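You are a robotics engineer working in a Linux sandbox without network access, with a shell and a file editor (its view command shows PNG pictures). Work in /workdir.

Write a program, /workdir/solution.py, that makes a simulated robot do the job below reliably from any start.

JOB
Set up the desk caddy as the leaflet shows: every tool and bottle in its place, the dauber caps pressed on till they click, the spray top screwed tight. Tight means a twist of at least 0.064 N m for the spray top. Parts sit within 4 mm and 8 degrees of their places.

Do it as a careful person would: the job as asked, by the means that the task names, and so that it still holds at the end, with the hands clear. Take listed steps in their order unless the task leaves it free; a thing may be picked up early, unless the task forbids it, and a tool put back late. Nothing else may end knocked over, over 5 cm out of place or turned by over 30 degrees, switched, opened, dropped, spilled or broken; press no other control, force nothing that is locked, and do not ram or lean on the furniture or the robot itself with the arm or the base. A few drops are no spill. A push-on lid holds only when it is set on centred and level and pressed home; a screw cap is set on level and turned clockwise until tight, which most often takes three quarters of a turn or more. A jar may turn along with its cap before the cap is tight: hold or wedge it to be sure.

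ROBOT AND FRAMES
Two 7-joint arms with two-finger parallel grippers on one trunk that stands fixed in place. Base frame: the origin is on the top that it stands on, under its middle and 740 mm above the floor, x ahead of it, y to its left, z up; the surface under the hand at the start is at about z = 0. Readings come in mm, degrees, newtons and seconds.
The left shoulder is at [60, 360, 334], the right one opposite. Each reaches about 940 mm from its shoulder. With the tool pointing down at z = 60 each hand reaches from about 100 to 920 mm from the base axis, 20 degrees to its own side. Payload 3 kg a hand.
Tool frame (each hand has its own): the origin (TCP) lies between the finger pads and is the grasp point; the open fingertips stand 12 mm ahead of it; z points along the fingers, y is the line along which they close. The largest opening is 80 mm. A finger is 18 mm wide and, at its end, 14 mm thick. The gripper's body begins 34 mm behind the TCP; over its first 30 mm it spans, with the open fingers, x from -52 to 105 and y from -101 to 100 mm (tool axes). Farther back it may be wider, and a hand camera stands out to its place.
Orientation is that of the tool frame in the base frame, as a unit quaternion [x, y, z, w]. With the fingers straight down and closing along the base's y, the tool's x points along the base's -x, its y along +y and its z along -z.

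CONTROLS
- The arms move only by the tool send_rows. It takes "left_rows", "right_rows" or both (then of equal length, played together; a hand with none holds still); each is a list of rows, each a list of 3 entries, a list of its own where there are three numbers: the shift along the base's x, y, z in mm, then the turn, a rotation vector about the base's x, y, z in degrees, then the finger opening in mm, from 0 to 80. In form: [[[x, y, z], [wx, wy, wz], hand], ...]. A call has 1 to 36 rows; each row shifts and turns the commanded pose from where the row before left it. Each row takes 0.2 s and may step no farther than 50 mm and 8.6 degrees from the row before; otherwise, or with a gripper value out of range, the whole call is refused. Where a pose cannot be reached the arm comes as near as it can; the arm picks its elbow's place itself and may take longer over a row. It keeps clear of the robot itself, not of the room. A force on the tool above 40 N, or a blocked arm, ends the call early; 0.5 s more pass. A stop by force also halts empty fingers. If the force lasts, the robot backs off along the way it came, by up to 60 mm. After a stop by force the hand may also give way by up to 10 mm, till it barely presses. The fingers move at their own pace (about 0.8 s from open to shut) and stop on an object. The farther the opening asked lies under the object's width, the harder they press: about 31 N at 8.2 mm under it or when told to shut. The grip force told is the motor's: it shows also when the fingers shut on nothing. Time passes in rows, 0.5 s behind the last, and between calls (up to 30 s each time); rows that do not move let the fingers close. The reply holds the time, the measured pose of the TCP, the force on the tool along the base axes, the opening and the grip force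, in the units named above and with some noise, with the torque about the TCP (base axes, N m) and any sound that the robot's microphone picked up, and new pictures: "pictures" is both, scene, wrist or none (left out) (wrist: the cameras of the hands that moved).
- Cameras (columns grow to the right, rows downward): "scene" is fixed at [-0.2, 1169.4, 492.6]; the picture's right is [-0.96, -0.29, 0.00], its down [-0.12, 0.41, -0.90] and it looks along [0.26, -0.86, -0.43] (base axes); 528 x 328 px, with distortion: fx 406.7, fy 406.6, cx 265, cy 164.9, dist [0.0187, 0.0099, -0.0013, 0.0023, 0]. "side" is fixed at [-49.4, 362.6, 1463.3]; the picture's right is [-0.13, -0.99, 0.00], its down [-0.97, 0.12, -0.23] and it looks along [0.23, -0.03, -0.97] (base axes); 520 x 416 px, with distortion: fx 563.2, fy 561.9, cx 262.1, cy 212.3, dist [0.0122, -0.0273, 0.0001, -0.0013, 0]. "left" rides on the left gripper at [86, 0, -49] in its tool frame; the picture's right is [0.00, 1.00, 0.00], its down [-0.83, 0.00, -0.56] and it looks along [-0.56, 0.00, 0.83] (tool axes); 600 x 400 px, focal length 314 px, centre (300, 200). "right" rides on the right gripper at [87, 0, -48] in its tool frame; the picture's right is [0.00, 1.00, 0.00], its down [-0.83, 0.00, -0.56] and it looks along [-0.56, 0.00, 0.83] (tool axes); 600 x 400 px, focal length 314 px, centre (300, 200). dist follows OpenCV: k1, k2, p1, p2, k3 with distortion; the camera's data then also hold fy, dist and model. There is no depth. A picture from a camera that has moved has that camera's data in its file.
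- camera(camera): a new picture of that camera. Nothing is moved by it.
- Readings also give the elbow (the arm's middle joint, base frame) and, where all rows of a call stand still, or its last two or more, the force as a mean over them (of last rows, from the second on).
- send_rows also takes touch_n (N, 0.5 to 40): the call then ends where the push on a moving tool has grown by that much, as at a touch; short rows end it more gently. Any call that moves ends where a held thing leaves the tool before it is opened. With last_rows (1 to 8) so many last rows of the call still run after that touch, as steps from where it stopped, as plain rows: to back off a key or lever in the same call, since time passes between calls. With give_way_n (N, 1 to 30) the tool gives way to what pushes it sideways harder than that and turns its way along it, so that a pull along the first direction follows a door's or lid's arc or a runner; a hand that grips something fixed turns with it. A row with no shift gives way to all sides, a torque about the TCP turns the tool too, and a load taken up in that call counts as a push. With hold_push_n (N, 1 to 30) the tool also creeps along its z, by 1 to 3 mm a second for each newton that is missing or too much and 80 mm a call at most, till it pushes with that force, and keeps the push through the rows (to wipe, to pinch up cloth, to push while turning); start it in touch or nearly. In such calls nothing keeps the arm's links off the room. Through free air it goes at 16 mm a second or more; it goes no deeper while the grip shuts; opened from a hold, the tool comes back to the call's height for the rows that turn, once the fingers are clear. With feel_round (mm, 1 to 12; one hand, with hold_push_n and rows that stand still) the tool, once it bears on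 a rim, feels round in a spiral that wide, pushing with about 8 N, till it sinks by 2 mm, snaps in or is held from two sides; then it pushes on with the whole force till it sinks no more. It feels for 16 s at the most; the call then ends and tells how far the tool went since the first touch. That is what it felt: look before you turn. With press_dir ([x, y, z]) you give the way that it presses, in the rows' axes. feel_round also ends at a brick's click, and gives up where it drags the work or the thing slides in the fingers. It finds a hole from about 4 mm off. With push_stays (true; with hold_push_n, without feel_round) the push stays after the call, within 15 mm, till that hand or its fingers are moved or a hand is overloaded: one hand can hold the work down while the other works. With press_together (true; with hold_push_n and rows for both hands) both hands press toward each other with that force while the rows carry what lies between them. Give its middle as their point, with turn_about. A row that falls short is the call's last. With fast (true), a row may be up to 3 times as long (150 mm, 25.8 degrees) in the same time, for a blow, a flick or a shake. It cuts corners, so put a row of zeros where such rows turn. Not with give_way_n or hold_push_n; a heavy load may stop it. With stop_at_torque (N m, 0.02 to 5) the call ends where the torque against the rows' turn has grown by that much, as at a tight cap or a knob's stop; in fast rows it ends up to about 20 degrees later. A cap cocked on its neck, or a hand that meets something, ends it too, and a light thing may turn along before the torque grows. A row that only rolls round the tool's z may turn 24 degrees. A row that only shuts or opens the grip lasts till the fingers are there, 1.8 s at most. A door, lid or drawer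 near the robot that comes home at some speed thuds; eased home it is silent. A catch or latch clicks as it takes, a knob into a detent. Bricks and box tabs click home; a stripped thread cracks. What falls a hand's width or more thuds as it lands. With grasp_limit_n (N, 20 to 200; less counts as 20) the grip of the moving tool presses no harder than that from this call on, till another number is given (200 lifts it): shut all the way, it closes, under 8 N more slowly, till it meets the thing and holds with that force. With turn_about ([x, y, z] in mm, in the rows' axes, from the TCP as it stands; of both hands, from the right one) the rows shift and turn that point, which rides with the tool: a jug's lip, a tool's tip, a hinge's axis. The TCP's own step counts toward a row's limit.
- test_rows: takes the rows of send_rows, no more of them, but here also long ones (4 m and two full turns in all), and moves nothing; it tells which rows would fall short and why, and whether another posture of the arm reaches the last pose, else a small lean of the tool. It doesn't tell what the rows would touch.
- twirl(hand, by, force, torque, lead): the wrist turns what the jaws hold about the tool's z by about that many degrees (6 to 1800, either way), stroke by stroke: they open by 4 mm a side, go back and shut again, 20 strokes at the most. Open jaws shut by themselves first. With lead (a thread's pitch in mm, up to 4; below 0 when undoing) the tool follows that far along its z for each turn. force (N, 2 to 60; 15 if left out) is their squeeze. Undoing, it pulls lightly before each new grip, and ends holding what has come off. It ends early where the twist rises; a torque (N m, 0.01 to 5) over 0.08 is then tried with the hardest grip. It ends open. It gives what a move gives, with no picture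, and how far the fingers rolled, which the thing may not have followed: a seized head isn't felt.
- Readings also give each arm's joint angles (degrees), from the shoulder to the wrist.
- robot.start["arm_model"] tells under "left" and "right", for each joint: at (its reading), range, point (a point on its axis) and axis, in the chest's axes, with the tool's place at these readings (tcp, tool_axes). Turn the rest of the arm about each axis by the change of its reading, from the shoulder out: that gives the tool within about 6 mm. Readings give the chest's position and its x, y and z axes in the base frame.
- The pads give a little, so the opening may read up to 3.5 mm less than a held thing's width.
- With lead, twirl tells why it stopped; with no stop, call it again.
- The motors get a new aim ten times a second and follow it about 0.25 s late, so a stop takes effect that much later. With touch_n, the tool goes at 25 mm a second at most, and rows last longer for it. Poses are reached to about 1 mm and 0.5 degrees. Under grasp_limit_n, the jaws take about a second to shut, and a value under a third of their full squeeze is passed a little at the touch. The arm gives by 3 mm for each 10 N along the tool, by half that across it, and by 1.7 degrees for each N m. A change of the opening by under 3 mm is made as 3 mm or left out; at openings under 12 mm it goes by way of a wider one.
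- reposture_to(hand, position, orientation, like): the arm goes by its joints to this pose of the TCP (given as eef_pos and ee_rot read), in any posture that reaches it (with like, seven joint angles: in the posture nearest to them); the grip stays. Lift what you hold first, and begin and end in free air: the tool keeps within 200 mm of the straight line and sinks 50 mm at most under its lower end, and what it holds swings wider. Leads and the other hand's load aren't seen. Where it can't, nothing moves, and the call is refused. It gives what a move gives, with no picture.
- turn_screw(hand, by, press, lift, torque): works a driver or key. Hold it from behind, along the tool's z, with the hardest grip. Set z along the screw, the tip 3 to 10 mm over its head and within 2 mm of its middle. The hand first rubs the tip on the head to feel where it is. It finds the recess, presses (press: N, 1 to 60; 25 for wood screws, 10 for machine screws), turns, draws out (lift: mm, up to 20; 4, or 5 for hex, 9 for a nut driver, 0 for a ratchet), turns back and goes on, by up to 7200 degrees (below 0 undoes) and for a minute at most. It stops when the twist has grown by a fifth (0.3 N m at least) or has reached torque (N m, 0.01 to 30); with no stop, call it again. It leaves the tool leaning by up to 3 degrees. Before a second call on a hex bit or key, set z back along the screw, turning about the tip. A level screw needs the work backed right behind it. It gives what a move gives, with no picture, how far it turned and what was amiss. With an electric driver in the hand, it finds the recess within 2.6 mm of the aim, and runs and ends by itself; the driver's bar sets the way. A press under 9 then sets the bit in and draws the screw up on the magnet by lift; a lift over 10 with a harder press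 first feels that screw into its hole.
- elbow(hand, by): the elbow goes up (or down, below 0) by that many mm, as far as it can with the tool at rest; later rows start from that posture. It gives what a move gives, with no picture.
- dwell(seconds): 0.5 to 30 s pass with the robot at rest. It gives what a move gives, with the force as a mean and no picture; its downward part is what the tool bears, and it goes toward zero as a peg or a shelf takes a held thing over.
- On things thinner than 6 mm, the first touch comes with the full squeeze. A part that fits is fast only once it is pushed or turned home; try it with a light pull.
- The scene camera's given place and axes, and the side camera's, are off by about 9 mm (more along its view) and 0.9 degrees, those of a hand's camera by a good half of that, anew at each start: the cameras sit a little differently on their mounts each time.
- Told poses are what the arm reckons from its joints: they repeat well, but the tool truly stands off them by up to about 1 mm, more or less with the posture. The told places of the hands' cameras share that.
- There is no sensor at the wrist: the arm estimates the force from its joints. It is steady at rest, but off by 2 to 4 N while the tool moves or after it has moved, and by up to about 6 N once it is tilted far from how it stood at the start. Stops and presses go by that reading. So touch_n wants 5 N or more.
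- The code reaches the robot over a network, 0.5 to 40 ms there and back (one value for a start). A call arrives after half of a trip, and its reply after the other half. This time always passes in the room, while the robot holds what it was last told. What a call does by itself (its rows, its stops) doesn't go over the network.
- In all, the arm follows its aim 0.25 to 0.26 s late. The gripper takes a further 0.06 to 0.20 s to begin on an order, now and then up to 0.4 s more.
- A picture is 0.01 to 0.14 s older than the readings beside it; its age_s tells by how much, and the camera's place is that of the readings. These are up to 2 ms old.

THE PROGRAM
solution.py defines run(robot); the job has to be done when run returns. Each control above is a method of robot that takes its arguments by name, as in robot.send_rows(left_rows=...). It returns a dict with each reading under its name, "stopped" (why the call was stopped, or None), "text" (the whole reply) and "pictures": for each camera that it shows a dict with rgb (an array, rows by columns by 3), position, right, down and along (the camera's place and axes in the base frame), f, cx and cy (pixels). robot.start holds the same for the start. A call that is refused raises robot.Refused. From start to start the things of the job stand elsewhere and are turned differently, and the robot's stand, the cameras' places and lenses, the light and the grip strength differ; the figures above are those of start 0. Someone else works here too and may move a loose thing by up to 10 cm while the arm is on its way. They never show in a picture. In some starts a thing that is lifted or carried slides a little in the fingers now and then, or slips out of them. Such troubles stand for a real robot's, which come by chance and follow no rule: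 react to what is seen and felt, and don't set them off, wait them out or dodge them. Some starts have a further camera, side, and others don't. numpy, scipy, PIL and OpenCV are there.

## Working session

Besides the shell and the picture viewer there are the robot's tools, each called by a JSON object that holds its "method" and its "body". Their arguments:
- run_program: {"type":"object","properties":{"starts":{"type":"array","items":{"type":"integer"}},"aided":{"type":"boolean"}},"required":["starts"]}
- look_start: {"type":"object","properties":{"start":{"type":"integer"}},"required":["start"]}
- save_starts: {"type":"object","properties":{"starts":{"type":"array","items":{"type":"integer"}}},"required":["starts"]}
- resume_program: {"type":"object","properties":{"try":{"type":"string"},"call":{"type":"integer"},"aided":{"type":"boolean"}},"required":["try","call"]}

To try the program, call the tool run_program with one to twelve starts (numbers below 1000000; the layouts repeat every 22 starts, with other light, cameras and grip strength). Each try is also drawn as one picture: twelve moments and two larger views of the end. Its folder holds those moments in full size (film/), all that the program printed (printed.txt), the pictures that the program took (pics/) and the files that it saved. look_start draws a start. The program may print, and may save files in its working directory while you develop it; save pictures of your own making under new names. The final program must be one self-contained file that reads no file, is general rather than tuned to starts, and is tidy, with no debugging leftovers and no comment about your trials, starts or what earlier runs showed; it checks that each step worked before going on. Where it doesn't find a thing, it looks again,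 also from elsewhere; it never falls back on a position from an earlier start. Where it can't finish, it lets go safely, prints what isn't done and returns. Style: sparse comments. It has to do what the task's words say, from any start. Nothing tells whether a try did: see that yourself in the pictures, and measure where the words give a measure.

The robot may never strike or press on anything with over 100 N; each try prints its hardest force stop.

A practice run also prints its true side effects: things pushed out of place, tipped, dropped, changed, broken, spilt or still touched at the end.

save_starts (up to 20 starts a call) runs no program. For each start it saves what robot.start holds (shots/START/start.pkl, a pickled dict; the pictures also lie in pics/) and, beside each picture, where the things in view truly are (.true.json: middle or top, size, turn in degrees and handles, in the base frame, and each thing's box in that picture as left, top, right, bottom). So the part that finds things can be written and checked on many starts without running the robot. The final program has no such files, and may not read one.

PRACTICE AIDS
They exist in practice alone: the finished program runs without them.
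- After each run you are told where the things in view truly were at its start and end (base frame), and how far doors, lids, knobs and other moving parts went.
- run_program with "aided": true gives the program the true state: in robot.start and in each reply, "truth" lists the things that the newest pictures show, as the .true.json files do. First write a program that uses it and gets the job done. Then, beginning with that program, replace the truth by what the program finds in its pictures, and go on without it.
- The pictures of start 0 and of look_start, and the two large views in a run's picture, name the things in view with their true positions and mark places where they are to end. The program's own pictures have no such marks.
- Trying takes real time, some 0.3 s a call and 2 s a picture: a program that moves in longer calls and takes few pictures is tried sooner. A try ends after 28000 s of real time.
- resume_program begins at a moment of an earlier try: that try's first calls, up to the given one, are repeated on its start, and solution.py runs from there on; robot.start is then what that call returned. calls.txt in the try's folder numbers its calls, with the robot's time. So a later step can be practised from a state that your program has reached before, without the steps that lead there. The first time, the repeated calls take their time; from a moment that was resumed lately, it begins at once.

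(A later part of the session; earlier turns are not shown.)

```bash
cd /workdir && cat src/80_job.py
```

```text
# ---------------------------------------------------------------- the job

PITCH, TIGHT, NOTCH = 3.0, 0.085, 15
PECKS = [(0, 0), (1.7, 0), (-1.7, 0), (0, 2), (0, -2), (3.4, 0), (-3.4, 0), (0, 4), (0, -4)]


class Job:
    def __init__(self, robot):
        readings = dict(robot.start)
        self.arms = [Arm(name, robot, readings) for name in HANDS]
        self.world = World([arm.chain.shoulder for arm in self.arms])
        self.planner = Planner(self.world, self.arms)
        self.pilot = Pilot(self.planner)
        self.lookout = Lookout(self.pilot)
        self.things = [self.world[name] for name in SEATS]

    def holder(self, thing):
        return next((arm for arm in self.arms if arm.held is thing), None)

    def done(self, thing):
        return thing.seated and not thing.doubted and (thing.fast or thing.kind not in ("cap", "spray top"))

    def reach(self, thing, pick):
        """Grips a thing after a close look at it; gives the height from which the hand came down."""
        arm, grip, planned = pick.arm, pick.grip, levelled(thing, thing.pose)
        hover = hover_over(thing, planned, grip)
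        station = self.pilot.travel(arm, pick.stations, hover, grip.opening)
        hold, view = station.tool.inv() @ planned, arm.look()
        found = self.lookout.spot(thing, [view], around(thing.centre, 120))
        if found and thing.kind == "cap":
            thing.pose = by_mouth(thing.pose, view)
        goal = levelled(thing, thing.pose) @ hold.inv()
        self.lookout.audit(view)
        off = norm(goal.p - station.tool.p)
        thing.doubted |= bool(not found or off > 12)
        if thing.doubted or off > 6 or norm(rotvec(goal.R @ station.tool.R.T)) > 8 or not arm.can_glide(goal):
            raise Setback("it isn't where it was")
        if arm.feel((goal.raised(hover - 2), 5), (goal, 5)) and arm.pose.p[2] > goal.p[2] + 2:
            self.planner.barred.append((arm, station.tool))
            raise Bump(arm)
        arm.grasp(thing, hold, goal, grip)
        return hover

    def take(self, thing, pick):
        arm, hover = pick.arm, self.reach(thing, pick)
        self.lookout.check_hold(arm, [arm.glide(arm.pose.raised(hover), mm=10, look=True)])

    def shove(self, thing, arm, stations, shift):
        """Pushes a thing along the desk with the shut fingertips."""
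        station = self.pilot.travel(arm, stations, 40, 0)
        self.planner.barred.append((arm, station.tool))
        if not arm.can_glide(station.tool, station.tool.shifted(0.7 * shift)):
            raise NoWay(f"the {arm.name} hand can't push it that way")
        arm.set_fingers(0)
        if not arm.feel((station.tool, 5)):
            arm.feel((station.tool.shifted(shift), 4), force=10)
        moved, back = (arm.pose.p - station.tool.p) * (1, 1, 0), arm.pose.shifted(-6 * unit(shift))
        self.world.lose(thing, thing.centre + moved)
        arm.glide(back, back.raised(40), mm=10)
        if norm(moved) < 15:
            raise Setback("it won't slide")

    def hand_over(self, giver, taken, stations):
        thing, taker, opening = giver.held, self.planner.other(giver), taken.opening + 12
        self.pilot.travel(giver, stations[:1])
        self.pilot.travel(taker, stations[1:], opening=opening, alone=False)
        giver.glide(backed(stations[0].tool, -MEETING_GAP))

        def seen_from(tool):
            return taker.glide(tool, look=True).without(*giver.screens(), edge=3)

        try:
            views = [seen_from(stations[1].tool @ Pose((0, aside, 0))) for aside in (-35, 35)]
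            self.lookout.check_hold(giver, views)
            goal = thing.pose @ taken.pose
            if not hands_fit(giver.grip(), taken, 7) or not taker.can_glide(stations[1].tool, backed(goal, 45), goal):
                raise Setback("the hands can't meet")
            taker.glide(stations[1].tool)
            views.append(seen_from(backed(goal, 45)))
            goal = fit(thing.shape, thing.pose, views, (1, 1, 1, 0.5, 0.5, 0.5), slack=1.5)[0] @ taken.pose
            if taker.feel((goal, 5)):
                raise Setback("the other hand touched it too soon")
            taker.grasp(thing, taken.pose.inv(), goal, taken)
        except Setback:
            self.planner.barred.append((taker, stations[1].tool))
            taker.set_fingers(opening)
            taker.glide(stations[1].tool)
            raise
        giver.let_go(giver.grip().opening + 10)
        giver.glide(stations[0].tool)
        taker.glide(backed(taker.pose, 50))

    def release(self, arm):
        """Lets go of what has been set down, and gives the view from above it."""
        thing, grip = arm.held, arm.grip()
        arm.ease()
        arm.let_go(grip.opening)
        return arm.glide(arm.pose.raised(hover_over(thing, thing.pose, grip)), mm=15, look=True)

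    def put_down(self, arm, stations, pose):
        thing = arm.held
        self.pilot.travel(arm, stations, 40)
        self.lookout.check_hold(arm, [arm.look()])
        lows = [(arm.pose @ hold)(thing.shape.corners)[:, 2].min() for hold in (arm.hold, arm.slid or arm.hold)]
        arm.feel((arm.pose.raised(5 - min(lows)), 4), (arm.pose.raised(-max(lows) - 5), 1.5), force=6)
        view, near = self.release(arm), thing.centre
        # Back where it has lain before, it has no ways left but the barred ones.
        if any(alike(pose.p, pose.R, before) for before in thing.rests):
            self.planner.barred.clear()
        thing.rests.append(pose)
        thing.pose = pose.shifted((near - pose(thing.shape.centre)) * (1, 1, 0))
        if not self.lookout.spot(thing, [view], around(near, 40)):
            self.world.lose(thing, near)

    def aim(self, arm, seat):
        """The tool's pose with the held thing in the seat, by a fresh look at both, and whether its own camera looked."""
        thing, place = arm.held, None
        plain = thing.kind not in (*TOOLS, "divider") and not arm.balks
        plain = plain and arm.sees(self.world.seat(thing, seat)(UP * seat.depth))
        for own in (True, False, True) if plain else (False, True):
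            views = [arm.look()] if own else self.lookout.witness(arm)
            if views:
                self.lookout.check_hold(arm, views, over_seat=True)
                place = None if plain and arm.slid else self.lookout.sight_seat(thing, seat, views)
            if place:
                break
            plain = False
        else:
            self.world[seat.host].doubted = self.world["caddy"].doubted = True
            raise Setback(f"the {seat.host} doesn't look as it should")
        if thing.shape.order:
            R = min(place.R @ spins_of(thing), key=lambda R: norm(rotvec(R @ thing.pose.R.T)))
        else:
            R = aligned(thing.pose.R[:, 2], UP) @ thing.pose.R
        return Pose(place.p, R) @ arm.hold.inv(), own

    def lower(self, arm, goal, depth):
        """Lowers the load gently past the rim and on till it stands; gives how far above its seat it ends."""
        legs = [(goal.raised(depth + up), mm) for up, mm in ((9, 4), (4, 2), (-4, 1))]
        if not arm.feel(*(leg for leg in legs if leg[0].p[2] < arm.pose.p[2] - 1), force=6):
            arm.feel(*[(goal.raised(4), 5)] * (depth > 14), (goal.raised(-5), 2))
        return arm.pose.p[2] - goal.p[2]

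    def find_way_in(self, arm, goal, depth):
        """Lowers the load into its seat, feeling for the way where it meets a rim; tells whether it got there."""
        kind = arm.held.kind
        slack = 0.4 * depth if kind in TOOLS else 4 if kind == "spray top" else 3
        above, would_drag = self.lower(arm, goal, depth), kind in ("spray top", *TOOLS)
        for x, y in PECKS if would_drag else ():
            if slack < above < depth + 5:
                aside = goal.shifted(rz(heading(goal.R[:, 1]) - 90) @ (x, y, 0))
                arm.glide(arm.pose.at_height(goal.p[2] + depth + 5), aside.raised(depth + 5), mm=6)
                above = self.lower(arm, aside, depth)
        if not would_drag and slack < above < depth + 5:
            arm.send(arm.still(10), hold_push_n=10, press_dir=[0, 0, -1], feel_round=4)
            arm.feel((arm.pose.at_height(goal.p[2] - 5), 3))
        return abs(arm.pose.p[2] - goal.p[2]) < slack

    def insert(self, arm, stations, seat):
        thing, depth = arm.held, seat.depth
        station = self.pilot.travel(arm, stations, depth + HOVER)
        for _ in range(3):
            goal, own = self.aim(arm, seat)
            if norm(goal.p - station.tool.p) > 10 or norm(rotvec(goal.R @ station.tool.R.T)) > 6:
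                raise Setback("it has shifted in the fingers")
            above = goal.raised(depth + 12)
            if not own or (norm((above.p - arm.pose.p)[:2]) < 3 and norm(rotvec(goal.R @ arm.pose.R.T)) < 1.5):
                break
            arm.glide(above, mm=10)
        if not self.find_way_in(arm, goal, depth):
            arm.ease()
            arm.glide(arm.pose.at_height(max(arm.pose.p[2] + 10, goal.p[2] + depth + HOVER)), mm=10)
            raise Setback("it won't go in")
        if thing.kind == "spray top":
            return self.screw(arm)
        view = self.release(arm)
        thing.pose, thing.host, thing.fast = self.world.seat(thing, seat), self.world[seat.host], "snap" in arm.heard
        seen = thing.kind in TOOLS or self.lookout.sight(thing, [view], LIKELY)
        thing.doubted = thing.kind == "cup" or arm.balks > 0 or not seen

    def put_back(self, arm):
        """Returns the divider, which can't be taken up from the bare desk, to its holder."""
        divider, stations = arm.held, []
        if self.world["holder"].pose is not None:
            pose, relief = self.world.seat(divider, HOLDER_SEAT), self.world.relief(divider)
            stations = self.planner.stations_for(arm, divider, pose, arm.grip(), relief, HOLDER_SEAT.depth + HOVER)
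        if not stations:
            raise Setback("there is nowhere to put it")
        self.insert(arm, stations, HOLDER_SEAT)

    def press(self, cap):
        """Pushes a cap home with the shut fingertips."""
        top = cap.pose(UP * cap.shape.height)
        options = [(stations[0].cost + 3 * arm.parked, arm, stations) for arm in self.arms
                   if (stations := self.planner.press_points(arm, top))]
        if not options:
            raise Impasse("no hand gets at it")
        _, arm, stations = min(options, key=lambda option: option[0])
        station = self.pilot.travel(arm, stations, 10, 0)
        arm.set_fingers(0)
        arm.heard = ""
        arm.feel((station.tool.raised(-9), 2))
        for _ in range(14):
            if "snap" not in arm.heard:
                arm.bear(32)
        cap.fast, proud = "snap" in arm.heard, arm.pose.p[2] > station.tool.p[2]
        arm.ease()
        arm.glide(station.tool.raised(10), mm=10)
        if not cap.fast:
            cap.doubted, cap.host = True, None if proud else cap.host
            raise Setback("it didn't click")

    def screw(self, arm):
        """Turns the top on its neck till it is tight, pushing on it so that the bottle stands fast."""
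        top, start, width = arm.held, arm.pose, arm.width
        axis, twists, before = Pose(top.pose.p), top.twists, len(top.twists)
        arm.held, top.host = None, self.world[SEATS[top.name].host]
        relief = self.world.relief(top, top.host)

        def rolled(angle, notches):
            sunk = np.diff(np.minimum(7, PITCH * NOTCH / 360 * np.array([before, notches])))
            return (axis @ Pose(R=rz(angle)) @ axis.inv() @ start).raised(-sunk[0])

        def free(sense):
            chain = arm.chain
            for angle in range(NOTCH, 121, NOTCH):
                tool, wrist = rolled(sense * angle, 99), arm.posture[6] - sense * angle * chain.axis[6, 2]
                room = self.planner.room(tool.p[None], tool.R[None], 30, relief)[0]
                if np.isinf(room) or not chain.low[6] + 2 < wrist < chain.high[6] - 2 or not arm.can_glide(tool):
                    return angle - NOTCH
            return 120

        def rise(count):
            """How far the last twists lie over those of the first turn, when the thread was loose."""
            return np.mean(twists[-count:]) - np.mean(twists[:26]) if len(twists) > 40 else 0.0

        fore = free(-1)
        back = min(free(1), 120 - fore) if fore < 120 else 0
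        first, push = 0, 19
        while True:
            for _ in range(7):
                if arm.push < push - 4:
                    arm.bear(push + 4)
            for angle in range(first, -fore, -NOTCH):
                arm.bear(push, -NOTCH, turn_about=((axis.p - rolled(angle, 0).p) * (1, 1, 0)).tolist())
                twists.append(float(arm.reading("wrist_torque")[2]))
            top.fast = bool(rise(8) > 2.5 * TIGHT or (len(twists) > 62 and max(rise(16), rise(40) + 0.015) > TIGHT))
            if len(twists) > 55 and rise(8) < 0.11:
                push = min(push + 3, 28)
            arm.ease()
            arm.set_fingers(width + 8)
            if top.fast or len(twists) > before + 140 or fore + back == 0:
                break
            first, again = back, rolled(back, len(twists))
            arm.glide(arm.pose.towards(again, 0.1))
            arm.glide(again)
            arm.set_fingers(0)
            if abs(arm.width - width) > 3:
                top.doubted = True
                raise Setback("it isn't on its neck")
        top.pose = self.world.seat(top).raised(-6)
        view = arm.glide(arm.pose.raised(40), mm=15, look=True)
        top.doubted = not self.lookout.sight(top, [view], LIKELY)
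        if not top.fast:
            raise Impasse("it doesn't feel tight")

    def carry_on(self, arm, errand):
        """One step onward with what the hand holds."""
        grip = arm.grip()
        as_meant = norm(grip.pose(FINGER_OUTLINE) - arm.meant.pose(FINGER_OUTLINE)).max() < 4
        stations = errand.seatings(arm, grip) or (errand.seatings(arm, arm.meant) if as_meant else [])
        direct = stations[0].cost if stations and arm.balks < 3 else np.inf
        resting = errand.resting_cost(grip)
        aims = ["seat", "pass"] * bool(errand.seat) + ["rest"] * bool(np.isinf(resting))
        for cost, taken in islice(errand.passes(arm, grip, aims), 12) if direct > PASS_COST + 3 else ():
            meeting = self.planner.meeting(arm, grip, taken, MEETING_GAP) if cost + 2 < min(direct, resting + 4) else None
            if meeting:
                return self.hand_over(arm, taken, meeting)
        rest = errand.rest(arm, grip) if resting + 3 < direct else None
        if rest:
            return self.put_down(arm, *rest)
        if stations:
            return self.insert(arm, stations, SEATS[arm.held.name])
        if arm.held.kind == "divider":
            return self.put_back(arm)
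        raise Setback("there is nowhere to put it")

    def blocker(self, thing):
        """A loose thing that is in the way of taking this one."""
        loose = [other for other in self.things if other is not thing and other.pose is not None and other.host is None
                 and norm(other.centre - thing.centre) < 180]
        loose.sort(key=lambda other: norm(other.centre - thing.centre))
        for count in range(1, 4):
            for others in combinations(loose, count):
                if Errand(self.planner, thing, relief=self.world.relief(thing, *others)).reaching_cost(25) < 25:
                    return others[0]
        return None

    def step(self, thing, to_seat):
        """Does the next thing that this one needs."""
        needed = (self.world["caddy"], self.world[SEATS[thing.name].host], thing)
        for other in self.world.things.values():
            if other.doubted or (other.pose is None and other in needed):
                return self.lookout.seek(other)
        if thing.seated and thing.kind == "cap":
            return self.press(thing)
        errand = Errand(self.planner, thing, self.world.seat(thing) if to_seat else None)
        arm = self.holder(thing)
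        if arm:
            return self.carry_on(arm, errand)
        pick = errand.pick(relays=not thing.seated)
        if pick.arm and thing.seated:
            self.reach(thing, pick)
            return self.screw(pick.arm)
        if pick.arm:
            return self.take(thing, pick)
        if thing.seated:
            raise Impasse("no hand gets at it")
        blocker = self.blocker(thing)
        if blocker:
            return self.set_aside(blocker)
        pick = errand.pinch()
        if pick.arm:
            self.take(thing, pick)
            return self.abandon(thing)
        shove = errand.shove()
        if not shove:
            raise Impasse("no hand gets at it")
        return self.shove(thing, *shove)

    def persist(self, thing, to_seat, finished):
        setbacks = 0
        for _ in range(40):
            if finished():
                return
            try:
                self.step(thing, to_seat)
            except Setback as setback:
                print(f"{thing.name}: {setback}")
                self.recover(setback)
                setbacks += 0.5 if isinstance(setback, NoWay) else 1
                if setbacks > 7 or isinstance(setback, Impasse):
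                    break
        self.abandon(thing)

    def set_aside(self, thing):
        before = len(thing.rests)
        self.persist(thing, False, lambda: len(thing.rests) > before)

    def recover(self, setback):
        if isinstance(setback, Dropped):
            arm, thing = setback.arm, setback.arm.held
            self.world.lose(thing, arm.pose.p)
            arm.let_go(arm.opening + 20)
            arm.call("dwell", seconds=5)
        for thing in self.world.things.values() if isinstance(setback, Bump) else ():
            if thing.pose is not None and thing.host is None and thing.name != "leaflet" and not self.holder(thing):
                thing.doubted |= thing.name == "caddy" or bool(norm(thing.centre - setback.place) < 80 + thing.shape.reach)
        for arm in self.arms:
            arm.balks += not isinstance(setback, NoWay)
            if not arm.held and not arm.parked and arm.pose.p[2] < 120:
                with suppress(Setback):
                    if arm.opening == 0 and arm.width > 1:
                        arm.set_fingers(arm.width + 10)
                    arm.glide(arm.pose.raised(20), mm=10)

    def abandon(self, thing):
        """Sets down what can't be brought to its seat."""
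        for _ in range(4):
            try:
                if arm := self.holder(thing):
                    self.carry_on(arm, Errand(self.planner, thing))
            except Setback as setback:
                self.recover(setback)
        if arm := self.holder(thing):
            with suppress(Setback):
                arm.feel((arm.pose.at_height(10), 5))
                self.release(arm)
            arm.held = None
            self.world.lose(thing, arm.pose.p)

    def clear_ways(self, first):
        """Moves aside what would be harder to reach once the things before it, from this one on, stand in the caddy."""
        start = self.things.index(first)
        for k, thing in list(enumerate(self.things))[start + 1:]:
            if thing.pose is not None and not thing.seated:
                now = Errand(self.planner, thing)
                later = Errand(self.planner, thing, relief=self.world.relief(thing, as_seated=self.things[start:k]))
                cost = later.reaching_cost(16)
                if cost > 16 and (min(now.reaching_cost(), now.pinch().cost) + 3 < cost
                                  or (start and np.isinf(cost) and self.blocker(thing))):
                    self.set_aside(thing)

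    def get_bearings(self):
        for scatter in (0, 40, 60):
            try:
                return self.lookout.take_stock(scatter)
            except Setback as setback:
                print(f"Looking round: {setback}")
        raise Impasse("the desk can't be made out")

    def work(self):
        self.get_bearings()
        for goes in (2, 1, 1):
            for thing, _ in product(self.things, range(goes)):
                host = self.world[SEATS[thing.name].host]
                if not self.done(thing) and (host.seated or host.name == "caddy"):
                    if thing in self.things[:2]:
                        self.clear_ways(thing)
                    self.planner.barred.clear()
                    self.persist(thing, True, lambda: self.done(thing))
            self.lookout.inspect()
            if all(map(self.done, self.things)):
                break

    def withdraw(self):
        for arm in self.arms:
            with suppress(Setback):
                self.pilot.park(arm)


def run(robot):
    job = Job(robot)
    try:
        job.work()
    except Setback as setback:
        print(f"Stopped: {setback}")
    job.withdraw()
    left = [thing.name for thing in job.things if not job.done(thing)]
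    print("Not done: " + ", ".join(left) if left else "The caddy is set up.")
```

```bash
cd /workdir && cat src/40_world.py
```

```text
# ---------------------------------------------------------------- world

CELL, COARSE = 2.0, 5
GRID_LOW, GRID_SIZE = np.array([-400.0, -1100.0]), np.array([650, 1100])
DESK = np.array([-40.0, -850.0]), np.array([720.0, 900.0])
CERTAIN, SURE, LIKELY = 0.45, 0.38, 0.15


def cells(points):
    return tuple(np.moveaxis(np.clip((points[..., :2] - GRID_LOW) / CELL, 0, GRID_SIZE - 1).astype(int), -1, 0))


def widen(heights, mm):
    n = int(round(mm / CELL))
    square = int(round(0.41 * n))
    heights = cv2.dilate(heights, np.ones((2 * square + 1,) * 2, np.uint8))
    return cv2.dilate(heights, cv2.getStructuringElement(cv2.MORPH_CROSS, (3, 3)), iterations=n - square)


def stamp(heights, points):
    np.maximum.at(heights, cells(points), points[:, 2].astype(np.float32))


class Relief:
    """The height of whatever stands on the desk. What is clear of it stays clear when it is lifted."""

    def __init__(self, heights):
        self.widened = {0: heights}

    def height(self, points, margin=0):
        if margin not in self.widened:
            self.widened[margin] = widen(self.widened[0], margin)
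        return self.widened[margin][cells(points)]

    def hides(self, points, eye):
        path = points[:, None] + unit(eye - points)[:, None] * np.arange(3, 200, 2.5)[:, None]
        nearer = norm(path - points[:, None]) < norm(eye - points)[:, None]
        return (nearer & (path[..., 2] < self.height(path) - 1.5)).any(1)


def by_handle(pose, views, relief):
    """The cup's pose, turned to where its handle shows."""
    views = [view.without(pose(SHAPES["cup"].parts[0].corners.reshape(-1, 3)), edge=1) for view in views]
    yaws, points = np.arange(0, 360, 3.0), pose(HANDLE.skin[0])
    shown = max(np.mean((view.codes(view.project(points)[0]) != BLIND) & ~relief.hides(points, view.pose.p))
                for view in views)
    score = match(HANDLE, np.tile(pose.p, (len(yaws), 1)), pose.R @ rz(yaws), views)
    best = score.argmax() if score.max() > max(score[0] + 0.1, 0.2 if shown > 0.4 else 0.45) else 0
    return pose @ flat_pose(0, 0, 0, yaws[best])


def by_mouth(pose, view):
    """A standing cap's pose, turned over if need be: from near by, its hollow shows darker than its rim."""
    upright = pose if pose.tilt() < 90 else pose @ CAP_OVER
    eye, shades = upright.inv()(view.pose.p) - CAP_OVER.p, []
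    for radii in ((2, 4, 6, 8, 10, 11, 12), (14.7,)):
        rings = np.vstack([radius * rz(np.arange(0, 360, 10.0))[:, :, 0] for radius in radii])
        uv = view.project(upright(rings + CAP_OVER.p))[0]
        shades.append(view.sample(view.rgb.mean(2), uv)[view.codes(uv) != BLIND])
    if upright.tilt() > 20 or not 0.35 * norm(eye) < eye[2] or norm(eye) > 200 or min(map(len, shades)) < 24:
        return pose
    return upright @ CAP_OVER if np.percentile(shades[0], 12) < 0.84 * np.percentile(shades[1], 70) else upright


def by_ticks(pose, views, relief, in_hand=False):
    """The ruler's pose, turned over or round if need be: its front has ticks, 3 mm apart, along one edge."""
    middle, wave = Pose(SHAPES["ruler"].centre), np.hanning(72) * np.exp(2j * np.pi * np.arange(72) / 12) / 18
    signs = 1, 1
    for view in views:
        face = np.sign(pose.inv()(view.pose.p)[1])
        x, z = np.meshgrid((-9, -8, -7, 7, 8, 9), np.arange(3, 147, 0.25), indexing="ij")
        points = pose(np.dstack([x, np.full(x.shape, 1.5 * face), z]))
        uv = view.project(points)[0].astype(np.float32)
        blue = cv2.remap(view.rgb, uv[..., 0], uv[..., 1], cv2.INTER_LINEAR)[..., 2].reshape(2, 3, 8, 72).mean(1) + 1
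        sharp = np.minimum(norm(uv[2, 12::72] - uv[2, ::72]) / 4, norm(uv[3, ::72] - uv[2, ::72]) / 22)
        shown = (view.codes(uv) != BLIND).reshape(6, 8, 72).all((0, 2)) & ~relief.hides(points[2, 36::72], view.pose.p)
        if (shown & (sharp > 0.45)).sum() < 2:
            continue
        ripple = np.median(abs((blue / blue.mean(2, keepdims=True) - 1) @ wave)[:, shown & (sharp > 0.45)], 1)
        if ripple.max() > max(0.025, 3 * ripple.min()):
            signs = np.sign(ripple[1] - ripple[0]), -face
            break
        if not in_hand and ripple.max() < 0.012 and (shown & (sharp > 1) & (blue.max((0, 2)) < 240)).sum() > 2:
            signs = face, face
    return pose @ middle @ Pose(R=np.diag([*signs, np.prod(signs)]).astype(float)) @ middle.inv()


class Thing:
    def __init__(self, name):
        self.name, self.kind = name, "cap" if name in CAPS else name
        self.shape = SHAPES[self.kind]
        self.pose = self.host = self.last_place = None
        self.last_axis = UP
        self.fast = self.doubted = False
        self.twists, self.rests = [], []

    @property
    def centre(self):
        return self.pose(self.shape.centre)

    @property
    def seated(self):
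        return self.host is not None and self.name in SEATS and self.host.name == SEATS[self.name].host


class World:
    def __init__(self, shoulders):
        self.things = {name: Thing(name) for name in ("caddy", "leaflet", *STANDS, *SEATS)}
        self.wall = 630.0
        self.robot, self.keep_out = np.zeros((2, *GRID_SIZE), np.float32)
        stamp(self.robot, SHAPES["mast"].points)
        for shoulder in shoulders:
            stamp(self.robot, SHAPES["pedestal"].points + shoulder * (1, 1, 0))
            stamp(self.keep_out, SHAPES["keep-out"].points + shoulder * (1, 1, 0))
        self.clutter = np.full(GRID_SIZE, 280, np.float32)
        self.bulk = np.zeros(GRID_SIZE, bool)

    def __getitem__(self, name):
        return self.things[name]

    def riders(self, host):
        direct = [thing for thing in self.things.values() if thing.host is host]
        return direct + [rider for thing in direct for rider in self.riders(thing)]

    def move(self, thing, pose):
        """Gives a thing a new pose; whatever stands in it goes along."""
        for rider in self.riders(thing):
            rider.pose = pose @ thing.pose.inv() @ rider.pose
        thing.pose = pose

    def place(self, thing, pose):
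        """Notes a thing that has turned up somewhere new."""
        if thing.name in SEATS or thing.pose is None:
            self.lose(thing, pose.p)
        else:
            self.move(thing, pose)
        if thing.kind == "cap" and pose.R[:, 2] @ thing.last_axis < -0.5:
            pose = pose @ CAP_OVER
        thing.pose, thing.doubted, thing.fast, thing.twists = pose, False, False, []
        self.explain_clutter(thing)

    def lose(self, thing, near):
        for lost in (*self.riders(thing), thing):
            lost.last_axis = lost.last_axis if lost.pose is None else lost.pose.R[:, 2]
            lost.pose, lost.host, lost.last_place, lost.doubted = None, None, near, False

    def seat(self, thing, seat=None):
        """Where a thing sits in its own or another seat, once the host is in place too."""
        seat = seat or SEATS[thing.name]
        host = self[seat.host]
        return (self.seat(host) if host.name in SEATS and not host.seated else host.pose) @ seat.place

    def sockets(self, thing):
        """The poses that a thing has if it has fallen back onto its stand or into its seat."""
        poses = [stand.pose @ STANDS[stand.name][thing.name] for stand in self.known(STANDS, thing)
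                 if thing.name in STANDS[stand.name]]
        host = thing.name in SEATS and self[SEATS[thing.name].host]
        return poses + ([self.seat(thing)] if host and (host.seated or host.name == "caddy") else [])

    def relief(self, *without, clutter=True, as_seated=()):
        heights = self.robot.copy()
        if clutter:
            heights = np.max([heights, self.keep_out, self.clutter], 0)
            heights[int((self.wall - GRID_LOW[0]) / CELL):] = 2000
        for thing in self.things.values():
            if thing in as_seated:
                stamp(heights, self.seat(thing)(thing.shape.points))
            elif thing.pose is not None and thing not in without:
                stamp(heights, thing.pose(thing.shape.points))
        return Relief(heights)

    def known(self, names, without):
        return [self[name] for name in names if self[name].pose is not None and self[name] is not without]

    def relief_of(self, names, without):
        heights = np.zeros(GRID_SIZE, np.float32)
        for thing in self.known(names, without):
            stamp(heights, thing.pose(thing.shape.points))
        return Relief(heights)

    def lookalikes(self, thing):
        """Clouds of points round all that is known and may be mistaken for this thing."""
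        clouds = [other.pose(other.shape.corners[::2]) for other in self.known(SEATS, thing)
                  if not other.doubted and other not in self.riders(thing)]
        for stand in self.known(STANDS, thing):
            clouds += [stand.pose(part.corners.reshape(-1, 3)) for part in stand.shape.parts]
        for leaflet in self.known(["leaflet"], thing):
            corners = leaflet.pose(leaflet.shape.corners)
            feet = corners * (1, 1, 0)
            clouds.append(np.vstack([corners, feet, feet + (25, 0, 0)]))
        return clouds

    def map_clutter(self, views):
        """Outlines, from the bare desk that shows around it, all that is neither desk nor a known thing."""
        step, levels = CELL * COARSE, np.arange(0, 290, 20.0)
        size = GRID_SIZE // COARSE
        floor = np.dstack([*np.meshgrid(*(GRID_LOW[k] + step * (np.arange(size[k]) + 0.5) for k in (0, 1)), indexing="ij"),
                           np.zeros(size)])
        voxels = floor[:, :, None] + levels[:, None] * UP
        free = np.zeros(voxels.shape[:3], bool)
        for view in views:
            bare = cv2.erode((LIKENESS[view.code, 0] > 0.5).astype(np.uint8), np.ones((3, 3), np.uint8))
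            uv, depth = view.project(voxels)
            free |= (view.sample(bare, uv) > 0) & (depth > 0)
        known = self.relief(clutter=False).height(floor, 16) > 0
        strange = cv2.morphologyEx((~free[..., 0] & ~known).astype(np.uint8), cv2.MORPH_OPEN, np.ones((2, 2), np.uint8),
                                   anchor=(0, 0))
        strange[floor[..., 0] < DESK[0][0]] = 0
        heights = strange * np.minimum(np.cumprod(~free, 2).sum(2) * 20 + 10, 280)
        bulk = cv2.morphologyEx(strange, cv2.MORPH_OPEN, np.ones((9, 9), np.uint8))
        self.clutter, bulk = (np.kron(v, np.ones((COARSE, COARSE))).astype(np.float32) for v in (heights, bulk))
        self.clutter, self.bulk = widen(self.clutter, 6), widen(bulk, 8) > 0

    def explain_clutter(self, thing):
        """Takes a thing that has been found out of the clutter."""
        footprint = np.zeros(GRID_SIZE, np.float32)
        footprint[cells(thing.pose(thing.shape.points))] = 1
        self.clutter[(widen(footprint, 60) > 0) & ~self.bulk] = 0

    def likeness(self, thing, pose, views, relief):
        """How far the thing's colours show where it would be seen, and how much of it would be seen."""
        P, N, C = thing.shape.skin
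        total = weight = 0.0
        for view in views:
            eye = view.pose.p
            ray = unit(pose.inv()(eye) - P)
            uv, depth = view.project(pose(P))
            code, facing = view.codes(uv), (ray * N).sum(1)
            colours = as_seen(C, facing, N @ pose.R[2], ray @ pose.R[2])
            k = np.flatnonzero((facing > 0.2) & (code != BLIND) & (depth > 10))
            path = P[k, None] + ray[k, None] * np.geomspace(2, 2 * thing.shape.reach, 10)[:, None]
            k = k[~thing.shape.holds(path).any(1) & ~relief.hides(pose(P[k]), eye)]
            total, weight = total + LENIENT[code[k], colours[k]].sum(), weight + len(k)
        return total / max(weight, 1), weight / len(P)

    def settle(self, thing, pose, views, relief, slack=3.0):
        """Fits a thing that rests on a level floor; gives its pose and how sure it is."""
        turning = thing.shape.order > 0 or 20 < pose.tilt() < 160
        if thing.kind == "cup" and pose.tilt() < 20:
            pose = by_handle(fit(thing.shape, pose, views, (slack, slack, 0, 0, 0, 0), slack=slack)[0], views, relief)
        sigma = (slack, slack, 0.3, 0.1, 0.1, 60 * slack / thing.shape.reach * turning)
        fitted, support = fit(thing.shape, pose, views, sigma, hidden=relief.hides, slack=slack)
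        R = rz(twist(fitted.R @ pose.R.T)) @ pose.R
        level = Pose(fitted(thing.shape.centre) - R @ thing.shape.centre, R).at_height(pose.p[2])
        if thing.kind == "ruler" and thing.last_place is not None:
            level = by_ticks(level, views, relief)
        return level, support * self.likeness(thing, fitted, views, relief)[0]

    def propped(self, thing, level, views):
        """Fits a long thing that lies about at this level pose, maybe the other way round or with one end up on something."""
        shape, relief, found = thing.shape, self.relief(thing, clutter=False), []

        def along(pose):
            return Pose(pose(shape.centre), rz(heading(pose.R[:, 2])))

        for yaw, pitch in product((0, 180), (-12, 0, 12)):
            pose = along(level) @ Pose(R=ry(pitch) @ rz(yaw)) @ along(level).inv() @ level
            pose, score = polish(shape, pose, views, (14, 5, 7, 0, 6, 3), along(level), rounds=6, count=150)
            pose, _ = fit(shape, pose, views, (4, 3, 3, 0.1, 3, 2), along(pose), relief.hides, 3.0)
            pose, sure = self.settle(thing, pose.raised(max(0, -pose(shape.corners)[:, 2].min())), views, relief)
            found.append((pose, np.sqrt(sure * max(score, 0))))
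        return max(found, key=lambda fitted: fitted[1])

    def find(self, thing, views, area=DESK, rests=None, shape=None):
        """The likeliest place of a thing that nothing else is known to take up, and how sure it is."""
        shape, lookalikes = shape or thing.shape, self.lookalikes(thing)
        masked = [view.without(*lookalikes, edge=1) for view in views]
        relief = self.relief(thing, *self.riders(thing), clutter=False)
        bearers = self.relief_of(("caddy", *STANDS, *STANDS["rack"]), thing)
        rests = rests or [shape.resting(shape.rests[0])]
        floor = max(rest(shape.corners)[:, 2].min() for rest in rests)
        girth = 0 if floor > 2 else max(0, int(shape.size.min() / 2) - 8)
        best, tried = (None, 0.0), []

        def allowed(points):
            borne = (relief.height(points, girth) < floor + 4) & (bearers.height(points, 20) > floor - 4)
            untried = np.all([norm((points - place)[:, :2]) > 30 for place in tried], 0)
            return borne & untried & ~(self.bulk[cells(points)] & (shape.reach < 150))

        for _ in range(3 if area is DESK and floor < 2 else 1):
            for score, pose in search(shape, masked, *area, rests, allowed) if best[1] < SURE else ():
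                skin = pose(shape.skin[0])
                tried.append(pose(shape.centre))
                if np.mean(skin[:, 2] < relief.height(skin) - 3) < 0.3 and score > 0.15:
                    model = copy.copy(thing)
                    model.shape = shape
                    pose, sure = self.settle(model, pose, masked, relief, max(4.0, shape.reach / 12))
                    if np.sqrt(sure * score) > best[1]:
                        best = pose, np.sqrt(sure * score)
        return best
```

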